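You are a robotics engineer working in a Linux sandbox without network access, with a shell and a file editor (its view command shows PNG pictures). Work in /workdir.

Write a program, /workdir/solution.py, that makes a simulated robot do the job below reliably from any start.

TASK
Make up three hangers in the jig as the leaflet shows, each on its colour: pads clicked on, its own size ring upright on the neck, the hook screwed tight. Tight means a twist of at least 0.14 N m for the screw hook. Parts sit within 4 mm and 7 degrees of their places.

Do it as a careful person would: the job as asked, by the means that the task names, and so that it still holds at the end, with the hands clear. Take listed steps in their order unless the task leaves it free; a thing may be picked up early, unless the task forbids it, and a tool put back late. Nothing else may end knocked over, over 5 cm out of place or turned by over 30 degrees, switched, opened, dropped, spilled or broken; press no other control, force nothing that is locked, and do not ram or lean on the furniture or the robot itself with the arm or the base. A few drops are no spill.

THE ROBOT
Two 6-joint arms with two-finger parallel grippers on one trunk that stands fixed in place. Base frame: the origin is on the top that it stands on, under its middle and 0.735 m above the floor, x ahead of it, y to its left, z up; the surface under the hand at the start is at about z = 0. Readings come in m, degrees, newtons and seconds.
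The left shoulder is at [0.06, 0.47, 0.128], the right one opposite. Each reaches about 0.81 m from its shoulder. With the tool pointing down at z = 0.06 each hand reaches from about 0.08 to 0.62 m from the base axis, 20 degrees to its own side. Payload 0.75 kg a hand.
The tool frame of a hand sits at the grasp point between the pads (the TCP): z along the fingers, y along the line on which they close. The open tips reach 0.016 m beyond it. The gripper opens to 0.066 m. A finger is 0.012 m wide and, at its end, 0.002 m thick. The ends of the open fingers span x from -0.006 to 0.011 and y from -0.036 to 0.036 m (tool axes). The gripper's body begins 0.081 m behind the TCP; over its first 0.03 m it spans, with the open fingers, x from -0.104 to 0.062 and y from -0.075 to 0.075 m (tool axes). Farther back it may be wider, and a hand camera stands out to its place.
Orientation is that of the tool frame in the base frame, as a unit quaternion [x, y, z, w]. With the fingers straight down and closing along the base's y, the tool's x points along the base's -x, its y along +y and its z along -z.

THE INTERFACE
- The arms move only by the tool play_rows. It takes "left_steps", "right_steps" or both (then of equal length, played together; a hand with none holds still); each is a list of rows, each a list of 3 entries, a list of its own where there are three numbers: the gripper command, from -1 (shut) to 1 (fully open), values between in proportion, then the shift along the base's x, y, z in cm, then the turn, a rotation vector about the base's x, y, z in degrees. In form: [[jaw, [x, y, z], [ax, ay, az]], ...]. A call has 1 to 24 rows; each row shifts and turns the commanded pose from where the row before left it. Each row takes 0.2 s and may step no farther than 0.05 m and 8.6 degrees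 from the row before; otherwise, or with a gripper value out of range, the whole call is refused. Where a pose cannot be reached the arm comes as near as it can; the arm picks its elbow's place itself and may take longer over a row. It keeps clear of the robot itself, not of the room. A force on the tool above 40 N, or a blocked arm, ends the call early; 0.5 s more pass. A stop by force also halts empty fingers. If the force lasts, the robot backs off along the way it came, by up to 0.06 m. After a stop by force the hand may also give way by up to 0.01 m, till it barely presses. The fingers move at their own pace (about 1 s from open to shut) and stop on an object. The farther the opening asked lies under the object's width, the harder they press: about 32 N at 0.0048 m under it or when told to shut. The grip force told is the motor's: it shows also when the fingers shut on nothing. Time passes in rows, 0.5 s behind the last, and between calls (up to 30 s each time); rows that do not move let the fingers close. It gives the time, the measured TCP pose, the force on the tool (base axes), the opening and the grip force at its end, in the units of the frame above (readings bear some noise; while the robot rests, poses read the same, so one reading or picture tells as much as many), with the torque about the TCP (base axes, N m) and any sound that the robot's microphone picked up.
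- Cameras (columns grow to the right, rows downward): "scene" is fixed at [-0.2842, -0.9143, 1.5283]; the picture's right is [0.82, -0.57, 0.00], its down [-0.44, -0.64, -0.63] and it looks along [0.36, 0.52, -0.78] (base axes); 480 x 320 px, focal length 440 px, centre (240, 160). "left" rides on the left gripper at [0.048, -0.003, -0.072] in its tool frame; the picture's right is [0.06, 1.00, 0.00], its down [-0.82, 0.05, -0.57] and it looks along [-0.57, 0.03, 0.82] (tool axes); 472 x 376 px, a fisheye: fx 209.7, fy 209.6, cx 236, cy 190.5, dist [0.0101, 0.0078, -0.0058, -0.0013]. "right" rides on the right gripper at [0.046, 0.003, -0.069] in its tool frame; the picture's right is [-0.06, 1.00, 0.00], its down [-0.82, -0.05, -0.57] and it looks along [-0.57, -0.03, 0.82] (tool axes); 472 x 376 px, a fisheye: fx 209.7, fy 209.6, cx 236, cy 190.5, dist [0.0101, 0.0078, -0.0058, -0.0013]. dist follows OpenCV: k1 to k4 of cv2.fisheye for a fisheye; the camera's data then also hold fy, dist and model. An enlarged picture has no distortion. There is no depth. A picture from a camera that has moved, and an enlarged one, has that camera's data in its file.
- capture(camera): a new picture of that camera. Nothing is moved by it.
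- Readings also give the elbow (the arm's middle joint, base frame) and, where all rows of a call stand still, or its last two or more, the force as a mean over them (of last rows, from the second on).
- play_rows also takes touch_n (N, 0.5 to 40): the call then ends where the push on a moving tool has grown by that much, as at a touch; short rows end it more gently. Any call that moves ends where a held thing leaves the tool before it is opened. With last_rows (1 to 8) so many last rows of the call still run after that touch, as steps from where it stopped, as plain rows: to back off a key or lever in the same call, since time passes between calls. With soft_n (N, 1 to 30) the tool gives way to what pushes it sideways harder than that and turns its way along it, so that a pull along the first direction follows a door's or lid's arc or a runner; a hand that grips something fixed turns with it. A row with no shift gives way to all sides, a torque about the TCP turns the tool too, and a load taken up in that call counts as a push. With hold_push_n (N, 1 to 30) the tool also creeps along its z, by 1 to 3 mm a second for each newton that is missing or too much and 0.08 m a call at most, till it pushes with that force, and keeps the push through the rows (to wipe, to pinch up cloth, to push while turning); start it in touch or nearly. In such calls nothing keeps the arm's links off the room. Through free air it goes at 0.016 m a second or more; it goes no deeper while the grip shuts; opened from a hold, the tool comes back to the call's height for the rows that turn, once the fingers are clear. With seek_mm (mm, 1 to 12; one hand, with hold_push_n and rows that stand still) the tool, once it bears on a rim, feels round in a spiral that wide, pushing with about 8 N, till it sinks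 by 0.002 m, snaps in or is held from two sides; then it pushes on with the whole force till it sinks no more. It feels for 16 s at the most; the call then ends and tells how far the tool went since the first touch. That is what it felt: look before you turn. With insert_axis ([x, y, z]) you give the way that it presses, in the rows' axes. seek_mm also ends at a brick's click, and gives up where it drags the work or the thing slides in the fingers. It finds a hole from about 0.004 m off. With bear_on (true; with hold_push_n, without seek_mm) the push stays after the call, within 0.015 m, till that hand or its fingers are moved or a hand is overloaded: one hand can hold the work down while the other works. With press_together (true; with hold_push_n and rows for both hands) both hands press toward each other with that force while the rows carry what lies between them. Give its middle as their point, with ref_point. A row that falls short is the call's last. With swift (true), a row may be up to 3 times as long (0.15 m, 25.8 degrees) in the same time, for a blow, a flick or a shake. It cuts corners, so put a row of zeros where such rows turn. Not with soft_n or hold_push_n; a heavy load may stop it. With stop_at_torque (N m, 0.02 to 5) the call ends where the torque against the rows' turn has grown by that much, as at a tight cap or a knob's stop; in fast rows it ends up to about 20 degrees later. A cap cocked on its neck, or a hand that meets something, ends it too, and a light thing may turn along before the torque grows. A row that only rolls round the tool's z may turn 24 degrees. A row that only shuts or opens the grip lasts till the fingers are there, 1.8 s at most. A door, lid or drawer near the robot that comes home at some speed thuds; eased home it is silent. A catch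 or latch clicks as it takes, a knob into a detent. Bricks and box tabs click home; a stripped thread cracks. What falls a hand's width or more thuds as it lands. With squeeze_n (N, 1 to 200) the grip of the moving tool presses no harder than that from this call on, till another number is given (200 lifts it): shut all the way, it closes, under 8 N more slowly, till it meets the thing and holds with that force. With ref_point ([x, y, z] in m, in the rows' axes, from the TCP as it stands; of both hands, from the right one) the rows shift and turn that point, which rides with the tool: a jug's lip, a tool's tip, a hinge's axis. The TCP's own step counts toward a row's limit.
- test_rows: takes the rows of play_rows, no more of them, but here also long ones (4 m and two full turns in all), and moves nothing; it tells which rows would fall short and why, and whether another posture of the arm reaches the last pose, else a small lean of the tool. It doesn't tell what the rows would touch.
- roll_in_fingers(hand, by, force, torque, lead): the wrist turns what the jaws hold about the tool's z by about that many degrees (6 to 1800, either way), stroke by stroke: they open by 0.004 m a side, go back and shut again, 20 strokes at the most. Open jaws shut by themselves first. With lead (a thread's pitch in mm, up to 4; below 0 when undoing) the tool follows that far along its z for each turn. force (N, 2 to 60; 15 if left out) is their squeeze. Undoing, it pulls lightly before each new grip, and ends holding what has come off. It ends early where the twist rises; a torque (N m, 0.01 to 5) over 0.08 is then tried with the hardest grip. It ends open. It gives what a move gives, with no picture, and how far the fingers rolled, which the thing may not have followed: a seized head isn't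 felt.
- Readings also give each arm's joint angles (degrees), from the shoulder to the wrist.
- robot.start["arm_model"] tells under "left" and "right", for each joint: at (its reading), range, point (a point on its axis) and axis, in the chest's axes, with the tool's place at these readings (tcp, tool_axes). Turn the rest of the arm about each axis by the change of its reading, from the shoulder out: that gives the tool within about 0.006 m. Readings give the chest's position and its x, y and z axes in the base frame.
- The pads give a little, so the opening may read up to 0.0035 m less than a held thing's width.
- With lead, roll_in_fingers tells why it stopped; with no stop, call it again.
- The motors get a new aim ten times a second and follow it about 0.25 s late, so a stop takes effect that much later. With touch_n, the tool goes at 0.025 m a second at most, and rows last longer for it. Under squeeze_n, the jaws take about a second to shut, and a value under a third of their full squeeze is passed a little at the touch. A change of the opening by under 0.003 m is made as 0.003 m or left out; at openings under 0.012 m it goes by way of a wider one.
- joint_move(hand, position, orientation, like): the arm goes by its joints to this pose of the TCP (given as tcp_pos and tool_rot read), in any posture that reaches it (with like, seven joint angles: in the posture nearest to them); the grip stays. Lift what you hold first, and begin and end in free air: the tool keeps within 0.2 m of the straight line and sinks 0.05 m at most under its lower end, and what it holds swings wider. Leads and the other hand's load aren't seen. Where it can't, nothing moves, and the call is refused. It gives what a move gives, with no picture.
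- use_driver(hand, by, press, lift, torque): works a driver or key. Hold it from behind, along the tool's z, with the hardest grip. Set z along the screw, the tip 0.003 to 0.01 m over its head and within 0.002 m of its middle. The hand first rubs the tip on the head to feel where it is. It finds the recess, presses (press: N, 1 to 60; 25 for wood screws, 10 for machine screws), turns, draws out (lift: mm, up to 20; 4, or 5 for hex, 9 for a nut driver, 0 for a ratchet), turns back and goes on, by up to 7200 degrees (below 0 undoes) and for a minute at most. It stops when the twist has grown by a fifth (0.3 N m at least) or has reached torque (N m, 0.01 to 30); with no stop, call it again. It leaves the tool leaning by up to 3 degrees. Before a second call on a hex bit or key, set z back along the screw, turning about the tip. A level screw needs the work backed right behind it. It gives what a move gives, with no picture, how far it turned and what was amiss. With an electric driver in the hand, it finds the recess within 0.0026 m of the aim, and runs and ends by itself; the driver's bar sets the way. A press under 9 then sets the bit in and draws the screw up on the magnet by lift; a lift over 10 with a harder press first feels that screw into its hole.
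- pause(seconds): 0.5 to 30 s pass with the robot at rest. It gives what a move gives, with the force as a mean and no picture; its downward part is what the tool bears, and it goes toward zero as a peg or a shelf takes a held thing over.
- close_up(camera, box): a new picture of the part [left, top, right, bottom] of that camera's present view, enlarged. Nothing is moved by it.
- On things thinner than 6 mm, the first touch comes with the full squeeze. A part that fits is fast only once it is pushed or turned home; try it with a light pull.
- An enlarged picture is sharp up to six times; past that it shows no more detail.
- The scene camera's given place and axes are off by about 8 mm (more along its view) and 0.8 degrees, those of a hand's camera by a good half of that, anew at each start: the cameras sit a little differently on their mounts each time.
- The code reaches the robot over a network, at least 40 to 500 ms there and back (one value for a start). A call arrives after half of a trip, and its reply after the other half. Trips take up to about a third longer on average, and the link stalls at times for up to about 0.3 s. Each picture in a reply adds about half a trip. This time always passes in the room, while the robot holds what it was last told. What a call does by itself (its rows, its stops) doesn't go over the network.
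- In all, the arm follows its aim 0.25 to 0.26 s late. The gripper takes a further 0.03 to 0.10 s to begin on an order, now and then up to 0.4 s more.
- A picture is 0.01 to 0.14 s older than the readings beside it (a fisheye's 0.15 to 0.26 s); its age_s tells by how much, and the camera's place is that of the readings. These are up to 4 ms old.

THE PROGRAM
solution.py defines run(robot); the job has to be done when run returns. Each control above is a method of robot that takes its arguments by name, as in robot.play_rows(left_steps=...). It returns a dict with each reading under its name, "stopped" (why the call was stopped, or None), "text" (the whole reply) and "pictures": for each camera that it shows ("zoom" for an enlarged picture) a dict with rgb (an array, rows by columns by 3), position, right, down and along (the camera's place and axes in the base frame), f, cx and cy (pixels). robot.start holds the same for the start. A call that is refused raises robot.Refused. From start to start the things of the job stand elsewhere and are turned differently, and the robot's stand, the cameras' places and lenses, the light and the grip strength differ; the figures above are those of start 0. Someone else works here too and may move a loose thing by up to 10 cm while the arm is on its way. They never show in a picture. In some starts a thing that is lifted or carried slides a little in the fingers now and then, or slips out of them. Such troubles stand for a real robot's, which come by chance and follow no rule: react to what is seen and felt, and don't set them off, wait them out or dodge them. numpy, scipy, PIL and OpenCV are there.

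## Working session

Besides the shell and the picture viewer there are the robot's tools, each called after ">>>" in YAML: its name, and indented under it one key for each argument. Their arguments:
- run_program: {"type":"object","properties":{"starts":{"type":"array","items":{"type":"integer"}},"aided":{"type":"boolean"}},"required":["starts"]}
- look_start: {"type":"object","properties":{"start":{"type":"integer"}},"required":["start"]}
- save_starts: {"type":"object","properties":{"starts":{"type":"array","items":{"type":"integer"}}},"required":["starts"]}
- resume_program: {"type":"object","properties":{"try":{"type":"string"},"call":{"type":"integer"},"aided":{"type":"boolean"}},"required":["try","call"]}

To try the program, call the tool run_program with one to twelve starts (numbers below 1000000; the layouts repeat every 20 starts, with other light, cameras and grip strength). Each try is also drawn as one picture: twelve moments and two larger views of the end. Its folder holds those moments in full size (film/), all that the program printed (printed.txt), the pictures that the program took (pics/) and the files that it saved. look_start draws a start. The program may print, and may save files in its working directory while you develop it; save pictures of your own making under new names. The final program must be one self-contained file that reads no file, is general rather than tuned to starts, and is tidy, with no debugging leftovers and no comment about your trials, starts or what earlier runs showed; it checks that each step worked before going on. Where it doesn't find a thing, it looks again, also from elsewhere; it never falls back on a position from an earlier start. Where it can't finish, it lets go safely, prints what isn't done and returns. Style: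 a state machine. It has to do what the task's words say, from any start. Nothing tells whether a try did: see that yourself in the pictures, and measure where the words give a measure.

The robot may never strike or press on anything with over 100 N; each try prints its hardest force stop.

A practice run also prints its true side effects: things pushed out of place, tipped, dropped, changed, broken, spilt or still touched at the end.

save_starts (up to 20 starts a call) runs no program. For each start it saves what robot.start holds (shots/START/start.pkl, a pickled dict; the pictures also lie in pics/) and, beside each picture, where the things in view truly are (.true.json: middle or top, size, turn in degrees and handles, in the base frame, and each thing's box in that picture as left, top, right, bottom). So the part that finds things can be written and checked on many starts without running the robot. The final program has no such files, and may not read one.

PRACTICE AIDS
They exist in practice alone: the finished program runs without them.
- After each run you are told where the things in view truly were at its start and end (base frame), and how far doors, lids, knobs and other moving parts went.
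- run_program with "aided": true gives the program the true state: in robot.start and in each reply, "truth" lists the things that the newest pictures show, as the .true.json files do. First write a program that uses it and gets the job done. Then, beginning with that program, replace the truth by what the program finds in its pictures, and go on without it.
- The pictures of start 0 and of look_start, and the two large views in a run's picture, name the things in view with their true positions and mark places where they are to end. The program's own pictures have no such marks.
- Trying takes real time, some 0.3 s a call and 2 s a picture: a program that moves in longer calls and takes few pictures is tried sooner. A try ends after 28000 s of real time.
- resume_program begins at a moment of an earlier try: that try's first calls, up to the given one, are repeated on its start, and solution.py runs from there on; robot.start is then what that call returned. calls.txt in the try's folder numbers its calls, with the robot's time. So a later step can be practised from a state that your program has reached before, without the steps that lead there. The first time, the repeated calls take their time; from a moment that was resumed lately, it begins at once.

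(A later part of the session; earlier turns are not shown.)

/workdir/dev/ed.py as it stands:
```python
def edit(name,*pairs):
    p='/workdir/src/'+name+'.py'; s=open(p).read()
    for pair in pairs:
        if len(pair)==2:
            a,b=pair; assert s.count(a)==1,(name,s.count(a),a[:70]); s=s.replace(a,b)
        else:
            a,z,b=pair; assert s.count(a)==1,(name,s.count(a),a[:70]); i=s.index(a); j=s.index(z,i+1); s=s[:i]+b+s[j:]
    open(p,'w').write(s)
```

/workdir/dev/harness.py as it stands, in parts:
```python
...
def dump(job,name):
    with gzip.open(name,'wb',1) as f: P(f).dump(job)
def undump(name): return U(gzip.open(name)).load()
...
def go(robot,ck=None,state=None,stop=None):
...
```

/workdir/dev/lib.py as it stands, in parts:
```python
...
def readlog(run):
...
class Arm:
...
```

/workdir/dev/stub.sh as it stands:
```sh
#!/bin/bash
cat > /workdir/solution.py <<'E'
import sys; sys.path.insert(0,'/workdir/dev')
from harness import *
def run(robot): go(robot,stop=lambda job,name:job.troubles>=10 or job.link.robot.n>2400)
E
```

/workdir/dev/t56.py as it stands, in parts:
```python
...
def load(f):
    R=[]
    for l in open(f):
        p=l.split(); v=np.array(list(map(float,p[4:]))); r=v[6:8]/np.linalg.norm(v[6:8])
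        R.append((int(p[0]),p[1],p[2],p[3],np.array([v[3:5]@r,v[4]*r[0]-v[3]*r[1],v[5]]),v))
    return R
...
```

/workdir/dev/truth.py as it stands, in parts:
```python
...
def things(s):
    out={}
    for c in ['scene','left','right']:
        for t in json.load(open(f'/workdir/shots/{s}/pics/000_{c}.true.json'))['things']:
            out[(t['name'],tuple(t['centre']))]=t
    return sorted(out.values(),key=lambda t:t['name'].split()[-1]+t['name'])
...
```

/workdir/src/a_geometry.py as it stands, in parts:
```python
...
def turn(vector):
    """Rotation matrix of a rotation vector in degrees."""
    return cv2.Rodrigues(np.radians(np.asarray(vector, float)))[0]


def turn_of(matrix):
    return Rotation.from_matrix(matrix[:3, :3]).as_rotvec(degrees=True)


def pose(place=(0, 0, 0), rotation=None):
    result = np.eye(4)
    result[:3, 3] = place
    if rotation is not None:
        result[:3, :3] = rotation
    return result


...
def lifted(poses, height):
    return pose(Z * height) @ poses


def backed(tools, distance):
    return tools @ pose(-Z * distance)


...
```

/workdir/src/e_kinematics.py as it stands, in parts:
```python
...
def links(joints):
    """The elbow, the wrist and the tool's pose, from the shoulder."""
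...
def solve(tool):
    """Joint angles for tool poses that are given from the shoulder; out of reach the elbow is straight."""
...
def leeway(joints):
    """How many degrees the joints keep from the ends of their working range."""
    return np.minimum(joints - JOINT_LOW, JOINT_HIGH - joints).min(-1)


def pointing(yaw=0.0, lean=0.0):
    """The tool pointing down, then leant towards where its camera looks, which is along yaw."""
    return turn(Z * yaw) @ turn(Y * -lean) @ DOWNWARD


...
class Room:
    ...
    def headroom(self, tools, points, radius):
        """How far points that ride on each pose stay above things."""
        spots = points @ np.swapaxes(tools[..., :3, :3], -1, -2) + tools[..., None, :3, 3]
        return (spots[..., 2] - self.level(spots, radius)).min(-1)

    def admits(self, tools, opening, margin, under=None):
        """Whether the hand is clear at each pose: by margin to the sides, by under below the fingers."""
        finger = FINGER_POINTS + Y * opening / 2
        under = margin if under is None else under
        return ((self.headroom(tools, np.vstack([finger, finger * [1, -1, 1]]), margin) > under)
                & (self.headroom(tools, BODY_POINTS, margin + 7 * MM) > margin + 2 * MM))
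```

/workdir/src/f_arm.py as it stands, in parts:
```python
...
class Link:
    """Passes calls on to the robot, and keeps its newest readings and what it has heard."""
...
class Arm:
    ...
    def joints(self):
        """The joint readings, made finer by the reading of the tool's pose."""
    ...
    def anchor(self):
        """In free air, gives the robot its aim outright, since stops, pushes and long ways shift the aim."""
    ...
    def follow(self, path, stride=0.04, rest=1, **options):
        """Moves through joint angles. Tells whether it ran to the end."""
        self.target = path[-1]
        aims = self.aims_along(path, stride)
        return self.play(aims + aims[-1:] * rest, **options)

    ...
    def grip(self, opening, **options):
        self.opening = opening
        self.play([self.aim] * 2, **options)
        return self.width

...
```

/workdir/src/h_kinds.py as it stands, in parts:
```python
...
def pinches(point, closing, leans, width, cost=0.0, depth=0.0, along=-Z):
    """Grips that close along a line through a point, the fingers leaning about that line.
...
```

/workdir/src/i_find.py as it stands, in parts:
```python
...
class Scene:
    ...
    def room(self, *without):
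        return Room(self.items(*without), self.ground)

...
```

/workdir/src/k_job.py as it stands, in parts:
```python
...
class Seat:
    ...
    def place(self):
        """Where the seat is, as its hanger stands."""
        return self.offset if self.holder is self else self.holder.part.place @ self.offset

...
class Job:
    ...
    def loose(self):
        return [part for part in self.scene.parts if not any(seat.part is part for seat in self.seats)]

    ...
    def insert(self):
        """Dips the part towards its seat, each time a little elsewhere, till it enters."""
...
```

```bash
cd /workdir; grep -h "out of reach" runs/04[0-9]_*/trace.txt | sed 's/[0-9]\+/N/g' | sort | uniq -c | sort -rn | head; grep -c "out of reach" runs/04[0-9]_*/trace.txt | grep -v ":0"; cd dev; cat > t70.py <<'E'
from harness import *
from lib import readlog
import re
for run in [(42,71),(48,76)]:
    l=readlog(run)
    for i,(name,kw,r,tag,t) in enumerate(l):
        if 'text' in r and 'out of reach' in r['text']:
            s='left' if 'left_steps' in kw else 'right'
            print(run,i,s,len(kw[s+'_steps']),[x[:330] for x in r['text'].splitlines() if 'out of reach' in x],r[s+'_joint angles'],r[s+'_tcp_pos'])
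E
python3 t70.py
```

```text
      6     ! N right hand out of reach, approached as far as the arm can: row N (row N: the arm would meet the robot's body; short by N
runs/048_start76/trace.txt:6
(48, 76) 447 right 5 ["right hand out of reach, approached as far as the arm can: row 2 (row 2: the arm would meet the robot's body; short by 0.003 m and 0.0 degrees)"] [41.9, -7.3, 0.0, 145.9, -21.2, 65.3, -26.7] [0.2137, -0.4205, 0.0336]
(48, 76) 463 right 5 ["right hand out of reach, approached as far as the arm can: row 2 (row 2: the arm would meet the robot's body; short by 0.004 m and 0.0 degrees)"] [41.6, -7.2, 0.0, 146.1, -21.2, 64.6, -26.5] [0.2142, -0.4205, 0.0319]
(48, 76) 479 right 5 ["right hand out of reach, approached as far as the arm can: row 2 (row 2: the arm would meet the robot's body; short by 0.004 m and 0.0 degrees)"] [41.5, -6.6, 0.0, 145.9, -21.5, 64.9, -26.8] [0.2147, -0.4215, 0.0313]
(48, 76) 495 right 6 ["right hand out of reach, approached as far as the arm can: row 4 (row 4: the arm would meet the robot's body; short by 0.003 m and 0.0 degrees)"] [42.0, -7.4, 0.0, 145.9, -20.9, 65.1, -26.7] [0.2133, -0.4188, 0.0332]
(48, 76) 511 right 6 ["right hand out of reach, approached as far as the arm can: row 3 (row 3: the arm would meet the robot's body; short by 0.003 m and 0.0 degrees)"] [41.9, -7.2, 0.0, 146.0, -21.1, 64.6, -26.5] [0.2143, -0.419, 0.0319]
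(48, 76) 527 right 5 ["right hand out of reach, approached as far as the arm can: row 2 (row 2: the arm would meet the robot's body; short by 0.004 m and 0.0 degrees)"] [41.9, -7.3, 0.0, 146.0, -21.1, 65.2, -26.6] [0.2133, -0.4199, 0.0334]
```

```bash
cd /workdir; cat > solution.py <<'E'
import sys; sys.path.insert(0,'/workdir/dev')
from harness import *
import pickle
def run(robot):
    link=Link(robot); arm=Arm(link,'right'); S=SHOULDERS['right']; out=[]
    arm.anchor(); arm.follow([solve(pose(np.array([0.26,0.08,0]),pointing(17,0)))],rest=2); arm.grip(0.047); arm.anchor()
    now=links(arm.aim)[2]
    for az,z,lr,lt,roll in itertools.product((15,),(0.02,0.045),(-45,-25,0,20),(-30,0,30),range(-135,181,45)):
        R=turn(Z*az)@turn(X*lt)@pointing(0,lr)@turn(Z*min(roll,160))
        P=[now]+[pose(turn(Z*az)@X*r+Z*(h-S[2]),R) for r,h in ((0.25,0.1),(0.25,z),(0.09,z))]
        rows=[[0.42,(100*(b-a)[:3,3]).tolist(),turn_of(b[:3,:3]@a[:3,:3].T).tolist()] for a,b in zip(P,P[1:])]
        try: t=robot.test_rows(right_steps=rows)['text']
        except robot.Refused as e: t=str(e)
        out.append((az,z,lr,lt,roll,t))
    pickle.dump(out,open('self.pkl','wb'))
E
```

```text
(no output)
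```

>>> run_program:
  starts: [16]

```text
start 16: the program ran to its end; ended at 41 s after 196 calls; force stops 0; side effects: none; picture: runs/051_start16/film.png
truly, at the start (base frame, m): yellow hanger middle [0.441, 0.26, 0.055], turned 180.0 degrees; yellow size ring middle [0.391, -0.386, 0.019], turned -37.0 degrees; red hanger middle [0.336, 0.354, 0.055], turned 178.0 degrees; red size ring middle [0.225, -0.186, 0.019], turned 55.0 degrees; blue hanger middle [0.37, 0.205, 0.055], turned 0.0 degrees; blue size ring middle [0.546, -0.44, 0.008], turned -26.0 degrees; screw hook middle [0.517, -0.16, 0.016], turned 110.0 degrees; shoulder pad middle [0.196, -0.133, 0.019], turned -166.0 degrees; shoulder pad middle [0.259, -0.31, 0.022], turned -72.0 degrees; screw hook middle [0.522, -0.279, 0.016], turned 149.0 degrees; shoulder pad middle [0.425, -0.279, 0.022], turned 101.0 degrees; shoulder pad middle [0.193, -0.251, 0.017], turned -67.0 degrees; screw hook middle [0.322, -0.205, 0.018], turned 53.0 degrees; shoulder pad middle [0.215, -0.444, 0.017], turned -93.0 degrees; shoulder pad middle [0.292, -0.438, 0.019], turned -128.0 degrees; hanger jig middle [0.37, -0.01, 0.027], turned -90.0 degrees
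truly, at the end (base frame, m): yellow hanger middle [0.441, 0.26, 0.055], turned 180.0 degrees; yellow size ring middle [0.391, -0.386, 0.019], turned -37.0 degrees; red hanger middle [0.336, 0.354, 0.055], turned 178.0 degrees; red size ring middle [0.225, -0.186, 0.019], turned 55.0 degrees; blue hanger middle [0.37, 0.205, 0.055], turned 0.0 degrees; blue size ring middle [0.546, -0.44, 0.008], turned -26.0 degrees; screw hook middle [0.517, -0.16, 0.016], turned 110.0 degrees; shoulder pad middle [0.196, -0.133, 0.019], turned -166.0 degrees; shoulder pad middle [0.259, -0.31, 0.022], turned -72.0 degrees; screw hook middle [0.522, -0.279, 0.016], turned 149.0 degrees; shoulder pad middle [0.425, -0.279, 0.022], turned 101.0 degrees; shoulder pad middle [0.193, -0.251, 0.017], turned -67.0 degrees; screw hook middle [0.322, -0.205, 0.018], turned 53.0 degrees; shoulder pad middle [0.215, -0.444, 0.017], turned -93.0 degrees; shoulder pad middle [0.292, -0.438, 0.019], turned -128.0 degrees; hanger jig middle [0.37, -0.01, 0.027], turned -90.0 degrees
```

```bash
cd /workdir; python3 - <<'E'
import pickle,re
o=pickle.load(open('runs/051_start16/self.pkl','rb'))
for k in (0,50,60): print(o[k][:5],o[k][5][:500].replace('\n',' | '))
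for i in range(0,len(o),8):
    row=[]
    for x in o[i:i+8]:
        m=re.findall(r'row (\d): ([^;]*); short by ([\d.]+) m',x[5])
        m=[y for y in m if y[0]=='3']
        row.append('%3.0f%s'%(90+float(m[0][2])*1e3,'b' if 'body' in m[0][1] else 'j') if m else ' -- ')
    print(o[i][1:4],*row)
E
```

```text
(15, 0.02, -45, -30, -135) right hand would fall short: row 3 (row 3: the arm would meet the robot's body; short by 0.044 m and 0.0 degrees; no clear posture reaches the last pose from here)
(15, 0.02, 0, -30, -45) right hand would fall short: row 3 (row 3: the arm would meet the robot's body; short by 0.076 m and 0.0 degrees; no clear posture reaches the last pose from here)
(15, 0.02, 0, 0, 45) right hand would fall short: row 3 (row 3: the arm would meet the robot's body; short by 0.074 m and 0.0 degrees; no clear posture reaches the last pose from here)
(0.02, -45, -30) 134b 141b 136b 119b 140b 140b 132b  -- 
(0.02, -45, 0) 130b 140b 140b 120b 135b 141b 137b 128b
(0.02, -45, 30) 121b 139b 144b 129b 126b 142b 140b 131b
(0.02, -25, -30) 145b 145b 142b 119b 145b 144b 141b  -- 
(0.02, -25, 0) 136b 143b 145b 124b 137b 144b 145b 132b
(0.02, -25, 30) 134b 142b 144b 127b 132b 143b 141b 133b
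(0.02, 0, -30) 170b 185b 166b 166b 170b 184b  --   -- 
(0.02, 0, 0) 163b 166b 170b 141b 164b 166b 170b 155b
(0.02, 0, 30)  --  179b 165b 161b 159b 179b 165b 187b
(0.02, 20, -30) 198b 219b 187b 203b 196b 219b  --   -- 
(0.02, 20, 0) 217b 219b 201b 201b 196b 218b 218b 243b
(0.02, 20, 30)  --  211b 201b 193b 187b 208b 205b 247b
(0.045, -45, -30) 136b 145b 145b 129b 141b 145b 141b  -- 
(0.045, -45, 0) 135b 144b 145b 134b 140b 145b 142b 135b
(0.045, -45, 30) 134b 142b 145b 134b 139b 145b 143b 135b
(0.045, -25, -30) 141b 145b 145b 127b 142b 145b 141b  -- 
(0.045, -25, 0) 135b 145b 145b 131b 140b 145b 144b 133b
(0.045, -25, 30) 135b 145b 145b 130b 141b 146b 141b 133b
(0.045, 0, -30) 162b 162b 166b 134b 159b 162b 250j  -- 
(0.045, 0, 0) 156b 163b 165b 135b 155b 163b 165b 149b
(0.045, 0, 30) 250j 160b 160b 133b 159b 159b 161b 145b
(0.045, 20, -30) 195b 211b 186b 187b 184b 211b  --   -- 
(0.045, 20, 0) 178b 182b 185b 157b 177b 182b 185b 197b
(0.045, 20, 30)  --  203b 183b 180b 187b 203b 205b 236b
```

```bash
cd /workdir/dev; cat > /tmp/e.py <<'E'
from ed import edit
edit('f_arm',('''        """Which postures are in range and keep the arm, the hand and its load off things."""
        elbow, wrist, _ = links(joints + np.degrees(self.kinematics.values[6:12]))
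''','''        """Which postures keep the arm, the hand and its load off things, and off the arm's own foot."""
        elbow, wrist, hand = links(joints + np.degrees(self.kinematics.values[6:12]))
'''),
('''        clear &= room.admits(tools, opening, margin, under)
''','''        for back, radius in ((0, 0.15), (0.09, 0.19)):
            x, y, z = np.moveaxis(hand[..., :3, 3] - back * hand[..., :3, 2], -1, 0)
            clear &= (np.hypot(x, y) > radius) | (z > 0.08)
        clear &= room.admits(tools, opening, margin, under)
'''))
E
python3 - < /tmp/e.py; ls ../runs/048_start76/ck | grep -E "^04[0-4]"; cd ..; cat > solution.py <<'E'
import sys; sys.path.insert(0,'/workdir/dev')
from harness import *
def run(robot): go(robot,ck=('048_start76',456),state='choose',stop=lambda job,name:job.troubles>=4 or job.link.robot.n>510)
E
```

```text
0400_choose.gz
0416_insert.gz
0425_check.gz
0427_press.gz
0438_check.gz
0440_choose.gz
0447_recover.gz
```

>>> resume_program:
  try: "048_start76"
  call: 456

```text
start 76: the program ran to its end; ended at 717 s after 26 calls; force stops 0; side effects: none; picture: runs/052_start76/film.png
truly, at the start (base frame, m): yellow hanger middle [0.441, 0.26, 0.055], turned 180.0 degrees; yellow size ring middle [0.391, -0.386, 0.019], turned -37.0 degrees; red hanger middle [0.336, 0.354, 0.055], turned 178.0 degrees; red size ring middle [0.225, -0.186, 0.019], turned 55.0 degrees; blue hanger middle [0.37, 0.205, 0.055], turned 0.0 degrees; screw hook middle [0.517, -0.16, 0.016], turned 110.0 degrees; shoulder pad middle [0.196, -0.133, 0.019], turned -166.0 degrees; shoulder pad middle [0.259, -0.31, 0.022], turned -72.0 degrees; screw hook middle [0.522, -0.278, 0.016], turned 149.0 degrees; shoulder pad middle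 [0.425, -0.279, 0.022], turned 101.0 degrees; shoulder pad middle [0.193, -0.251, 0.017], turned -67.0 degrees; screw hook middle [0.322, -0.205, 0.018], turned 53.0 degrees; shoulder pad middle [0.215, -0.444, 0.017], turned -93.0 degrees; shoulder pad middle [0.292, -0.438, 0.019], turned -128.0 degrees; hanger jig middle [0.37, -0.01, 0.027], turned -90.0 degrees; black work board middle [0.37, -0.01, 0.013], turned -90.0 degrees
truly, at the end (base frame, m): yellow hanger middle [0.29, -0.011, 0.075], turned 90.0 degrees; yellow size ring middle [0.391, -0.386, 0.019], turned -37.0 degrees; red hanger middle [0.371, -0.01, 0.075], turned -90.0 degrees; red size ring middle [0.225, -0.186, 0.019], turned 55.0 degrees; blue hanger middle [0.451, -0.01, 0.075], turned -90.0 degrees; blue size ring middle [0.546, -0.44, 0.008], turned -26.0 degrees; screw hook middle [0.517, -0.16, 0.016], turned 110.0 degrees; shoulder pad middle [0.371, 0.104, 0.059], turned 90.0 degrees; shoulder pad middle [0.451, -0.124, 0.059], turned 90.0 degrees; screw hook middle [0.522, -0.279, 0.016], turned 148.0 degrees; shoulder pad middle [0.451, 0.104, 0.059], turned -90.0 degrees; shoulder pad middle [0.371, -0.124, 0.059], turned 90.0 degrees; screw hook middle [0.322, -0.205, 0.018], turned 53.0 degrees; shoulder pad middle [0.215, -0.444, 0.017], turned -93.0 degrees; shoulder pad middle [0.291, 0.103, 0.059], turned 90.0 degrees; hanger jig middle [0.371, -0.01, 0.027], turned -90.0 degrees
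```

```bash
cd /workdir; cat runs/052_start76/trace.txt | cut -c1-170
```

```text
456 t678 choose
  TROUBLE there is no way to fetch the left pad of the yellow hanger
choose: there is no way to fetch the left pad of the yellow hanger
456 t678 recover
457 t680 survey
    v1 pad ok 0.90/94 at [-155.3 -434.2   16.3] tilt 18 moved 2.1/3
464 t688 choose
464 t688 make_room
464 t688 choose
464 t688 review
    v2 follow 0.89 [-79.5  -0.1  31. ] lean 0.1
469 t697 choose
  TROUBLE there is no way to fetch the left pad of the yellow hanger
choose: there is no way to fetch the left pad of the yellow hanger
469 t697 recover
470 t699 survey
    v3 pad ok 0.83/96 at [-155.3 -434.1   17.4] tilt 19 moved 1.7/3
477 t707 choose
477 t707 make_room
477 t707 choose
477 t707 review
    v4 follow 0.92 [-79.7  -0.4  31. ] lean 0.1
482 t716 choose
  TROUBLE there is no way to fetch the left pad of the yellow hanger
choose: there is no way to fetch the left pad of the yellow hanger
STOP 482
Not done: ring of the yellow hanger, hook of the yellow hanger, left pad of the yellow hanger, ring of the red hanger, hook of the red hanger, ring of the blue hanger, ho
END t716 calls 482 cpu 5 troubles 4
```

```bash
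cd /workdir/dev; cat > t71.py <<'E'
from harness import *
import pickle
st=pickle.load(open('/workdir/shots/0/start.pkl','rb')); print([j['range'] for j in st['arm_model']['right']['joints']] if 'joints' in st['arm_model']['right'] else st['arm_model']['right'])
job=undump('/workdir/runs/052_start76/ck/0469_choose.gz'); arm=job.arms[1]
pad=[p for p in job.loose() if p.kind is PAD_KIND][0]; room=job.scene.room(pad); print(pad.place)
tools=pad.place@PAD_KIND.grips
for n,t in enumerate(tools):
    if t[2,2]>-0.1: continue
    w=PAD_KIND.widths[n]; q=arm.kinematics.joints(np.array([t,backed(t,APPROACH),lifted(t,APPROACH)])); h=links(q)[2]
    r=[np.hypot(*(h[:,:3,3]-b*h[:,:3,2])[:,:2].T).min()*1e3 for b in (0,.09)]
    f=FINGER_POINTS+Y*(w+7*MM)/2
    if r[1]>170: print(n,w,'lee',leeway(q).min().round(1),q[0].round(),np.round(r),'fing %.1f body %.1f'%(room.headroom(t,np.vstack([f,f*[1,-1,1]]),MM)*1e3,room.headroom(t,BODY_POINTS,8*MM)*1e3))
E
cd /tmp/w; python3 /workdir/dev/t71.py
```

```text
{'at': [51.45, 14.27, 0.0, 65.55, 0.0, 101.07, 51.45], 'range': [[-175.0, 175.0], [-104.0, 70.0], [0.0, 0.0], [2.0, 178.0], [-175.0, 175.0], [-105.0, 126.0], [-175.0, 175.0]], 'point': [[0.06, -0.47, -0.048], [0.06, -0.47, 0.0], [0.06, -0.47, 0.0], [0.1421, -0.367, 0.2761], [0.2647, -0.2131, 0.3115], [0.3261, -0.1361, 0.3291], [0.3251, -0.1374, 0.2244]], 'axis': [[0.0, 0.0, 1.0], [-0.782, 0.6232, 0.0], [0.0, 0.0, 0.0], [-0.782, 0.6232, 0.0], [0.6134, 0.7697, 0.1768], [-0.782, 0.6232, 0.0], [-0.0097, -0.0122, -0.9999]], 'slides': [False, False, False, False, False, False, False], 'tcp': [0.3242, -0.1385, 0.1294], 'tool_axes': [[-1.0, 0.0009, 0.0089], [0.0008, 0.9999, -0.0122], [-0.0089, -0.0122, -0.9999]]}
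[[ 0.  -1.  -0.  -0.2]
 [ 0.9  0.1 -0.3 -0.4]
 [ 0.3  0.   1.   0. ]
 [ 0.   0.   0.   1. ]]
9 0.033600000000000005 lee -0.8 [ 35. -12. 151. -19.  57. -34.] [157. 171.] fing 8.8 body -91.6
10 0.033600000000000005 lee 2.2 [ 42.  -5. 148. -23.  62. -24.] [157. 178.] fing 6.3 body 28.4
21 0.033600000000000005 lee 1.7 [ 40.  -6. 148. -23.  63. 155.] [155. 175.] fing 7.4 body 39.0
31 0.033600000000000005 lee -0.6 [ 34. -13. 151. -19.  58. -34.] [157. 170.] fing 12.2 body -88.2
32 0.033600000000000005 lee 2.3 [ 41.  -6. 148. -23.  63. -24.] [157. 178.] fing 9.6 body 31.7
43 0.033600000000000005 lee 1.7 [ 40.  -7. 148. -23.  64. 154.] [155. 175.] fing 11.8 body 42.4
53 0.033600000000000005 lee 5.2 [ 46.   3. 145. -26.  68. -17.] [156. 185.] fing 4.5 body 3.8
54 0.033600000000000005 lee 10.3 [ 51.  16. 140. -28.  77.  -9.] [155. 194.] fing 0.7 body -33.9
55 0.033600000000000005 lee 14.5 [ 54.  29. 135. -29.  86.  -4.] [155. 201.] fing -6.8 body -69.1
70 0.033600000000000005 lee 4.6 [ 45.   1. 145. -26.  69. 162.] [154. 182.] fing 8.6 body 23.2
71 0.033600000000000005 lee -0.7 [ 51.  14. 140. -28.  78. 170.] [154. 192.] fing 4.3 body -2.6
72 0.033600000000000005 lee -6.0 [ 54.  27. 135. -29.  86. 175.] [154. 200.] fing -4.9 body -28.0
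91 0.045 lee 3.2 [-12.  -9. 147.  19.  61. -17.] [165. 184.] fing 3.8 body 0.2
92 0.045 lee 11.7 [ -9.   3. 138.  15.  71. -14.] [168. 209.] fing 2.9 body -5.0
93 0.045 lee 19.6 [ -6.  15. 130.  12.  81. -12.] [170. 229.] fing 2.4 body -7.8
94 0.045 lee 23.1 [ -3.  26. 123.  10.  91. -11.] [170. 245.] fing 2.2 body -34.5
95 0.045 lee 13.7 [ -1.  37. 117.   9. 101. -11.] [170. 254.] fing -14.2 body -71.7
115 0.045 lee 1.9 [-13. -10. 148.  19.  61. 162.] [158. 177.] fing 3.8 body -75.2
116 0.045 lee 1.1 [ -9.   2. 139.  15.  71. 166.] [161. 202.] fing 2.9 body -1.6
117 0.045 lee -0.3 [ -7.  13. 131.  12.  82. 168.] [164. 224.] fing 2.4 body -3.1
118 0.045 lee -0.9 [ -4.  25. 124.  10.  92. 169.] [166. 241.] fing 2.2 body -2.0
119 0.045 lee -0.7 [ -1.  35. 118.   9. 102. 169.] [168. 252.] fing -12.4 body -25.6
```

```bash
cd /workdir/dev; cat > /tmp/e.py <<'E'
from ed import edit
edit('f_arm',('((0, 0.15), (0.09, 0.19))','((0, 0.148), (0.09, 0.186))'))
edit('h_kinds',('''     *pinches((0, 0, 10), X, range(-180, 180, 15), 45, 3, depth=3)])''',
'''     *pinches((0, 0, 10), X, range(-180, 180, 15), 45, 3, depth=3),
     *(grip for skew in (-12, 12) for grip in pinches((0, 0, 7), turn(X * skew) @ Y, range(-180, 180, 15), 34, 6, 1,
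                                                      turn(X * skew) @ -Z))])'''))
E
python3 - < /tmp/e.py;  cd ..; cat > solution.py <<'E'
import sys; sys.path.insert(0,'/workdir/dev')
from harness import *
def run(robot): go(robot,ck=('048_start76',456),state='choose',stop=lambda job,name:job.troubles>=4 or job.link.robot.n>510)
E
```

```text
(no output)
```

>>> resume_program:
  try: "048_start76"
  call: 456

```text
start 76: the program ran to its end; ended at 754 s after 55 calls; force stops 0; side effects: none; picture: runs/053_start76/film.png
truly, at the start (base frame, m): yellow hanger middle [0.441, 0.26, 0.055], turned 180.0 degrees; yellow size ring middle [0.391, -0.386, 0.019], turned -37.0 degrees; red hanger middle [0.336, 0.354, 0.055], turned 178.0 degrees; red size ring middle [0.225, -0.186, 0.019], turned 55.0 degrees; blue hanger middle [0.37, 0.205, 0.055], turned 0.0 degrees; screw hook middle [0.517, -0.16, 0.016], turned 110.0 degrees; shoulder pad middle [0.196, -0.133, 0.019], turned -166.0 degrees; shoulder pad middle [0.259, -0.31, 0.022], turned -72.0 degrees; screw hook middle [0.522, -0.278, 0.016], turned 149.0 degrees; shoulder pad middle [0.425, -0.279, 0.022], turned 101.0 degrees; shoulder pad middle [0.193, -0.251, 0.017], turned -67.0 degrees; screw hook middle [0.322, -0.205, 0.018], turned 53.0 degrees; shoulder pad middle [0.215, -0.444, 0.017], turned -93.0 degrees; shoulder pad middle [0.292, -0.438, 0.019], turned -128.0 degrees; hanger jig middle [0.37, -0.01, 0.027], turned -90.0 degrees; black work board middle [0.37, -0.01, 0.013], turned -90.0 degrees
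truly, at the end (base frame, m): yellow hanger middle [0.291, -0.01, 0.075], turned 90.0 degrees; yellow size ring middle [0.391, -0.386, 0.019], turned -37.0 degrees; red hanger middle [0.371, -0.01, 0.075], turned -90.0 degrees; blue hanger middle [0.451, -0.01, 0.075], turned -90.0 degrees; blue size ring middle [0.546, -0.44, 0.008], turned -26.0 degrees; screw hook middle [0.517, -0.16, 0.016], turned 110.0 degrees; shoulder pad middle [0.371, 0.104, 0.059], turned 90.0 degrees; shoulder pad middle [0.451, -0.124, 0.059], turned 90.0 degrees; screw hook middle [0.522, -0.279, 0.016], turned 148.0 degrees; shoulder pad middle [0.451, 0.104, 0.059], turned -90.0 degrees; shoulder pad middle [0.371, -0.124, 0.059], turned 90.0 degrees; shoulder pad middle [0.291, -0.124, 0.059], turned 90.0 degrees; shoulder pad middle [0.291, 0.104, 0.059], turned 91.0 degrees; yellow rain smock middle [0.401, -0.685, 0.034], its own corners (two of the hem, then the upper outer ends) [[0.368, -0.694, 0.006], [0.352, -0.71, 0.007], [0.397, -0.795, 0.005], [0.321, -0.594, 0.005]], the middle of its top edge [0.539, -0.72, 0.005], 25% lying open; smock tub middle [0.4, -0.7, 0.035], turned -90.0 degrees; hanger leaflet middle [0.668, -0.004, 0.133], turned -92.0 degrees
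```

```bash
cd /workdir; cat runs/053_start76/trace.txt | cut -c1-170 | head -50
```

```text
456 t678 choose
  > left pad of the yellow hanger right cost 10.0 final from [-155. -434.   18.] lean 28 cpu 0
456 t678 approach
    v1 pad ok 0.87/110 at [-154.8 -434.    17.5] tilt 19 moved 0.3/1
461 t684 grasp
    v2 pad ok 0.74/82 at [-153.6 -434.3   52.5] tilt 20 moved 0.5/0
    v3 pad ok 0.76/62 at [-153.6 -433.5   49.1] tilt 10 moved 4.1/10
467 t693 carry
471 t703 insert
    v4 pad ok 0.94/86 at [ -77.7 -115.8   87.3] tilt 1 moved 0.3/1
    v5 follow 0.59 [-80.2  -0.1  31. ] lean 0.2
    peck [3.6 2.7 9.3] [0.2, -2.2, 11.4] 0.0333
    v6 pad ok 0.91/88 at [ -81.9 -113.9   79.7] tilt 2 moved 0.6/2
    v7 follow 0.56 [-80.3   0.   31. ] lean 0.1
    peck [ 0.3 -0.4  2.2] [-0.3, 0.9, 4.8] 0.0333
    v8 pad ok 0.91/88 at [ -79.9 -114.5   60.2] tilt 1 moved 0.1/1
    peck [ 0.3 -0.4  2.2] [-0.3, 0.9, 4.8] 0.0333
    shift [ -79.1 -114.    54.7] [-3.8, -5.7, 13.0]
486 t720 check
    v9 follow 0.63 [-79.7  -0.2  31. ] lean 0.1
    v10 pad ok 0.94/108 at [ -79.  -113.8   59.8] tilt 1 moved 1.9/1
488 t720 press
    shift [ -78.4 -114.4   73.6] [2.0, 0.8, 2.5]
    shift [ -78.4 -112.7   70.8] [-0.6, -0.2, 11.1]
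    ! 496 heard: snap
    shift [ -78.2 -112.6   69.5] [-2.3, -4.4, 20.0]
498 t738 check
    v11 follow 0.89 [-79.4   0.7  31. ] lean 0.2
    v12 pad ok 0.96/98 at [ -79.3 -113.4   57.9] tilt 0 moved 0.1/0
500 t738 choose
500 t738 review
    v13 follow 0.87 [-79.4   0.4  31. ] lean 0.1
505 t745 choose
  > ring of the blue hanger right cost 1.9 final from [ 176. -430.    7.] lean 30 cpu 0
505 t745 read_ring
    v14 ring ok 0.83/241 at [ 176.3 -430.6    7.4] tilt 0 moved 0.3/1
      letters 1
STOP 511
Not done: ring of the yellow hanger, hook of the yellow hanger, ring of the red hanger, hook of the red hanger, ring of the blue hanger, hook of the blue hanger
END t753 calls 511 cpu 3 troubles 1
```

```bash
cd /workdir; dev/stub.sh; rm -rf runs/0[0-3]*/pics runs/0[0-3]*/log.pkl.bak
```

```text
(no output)
```

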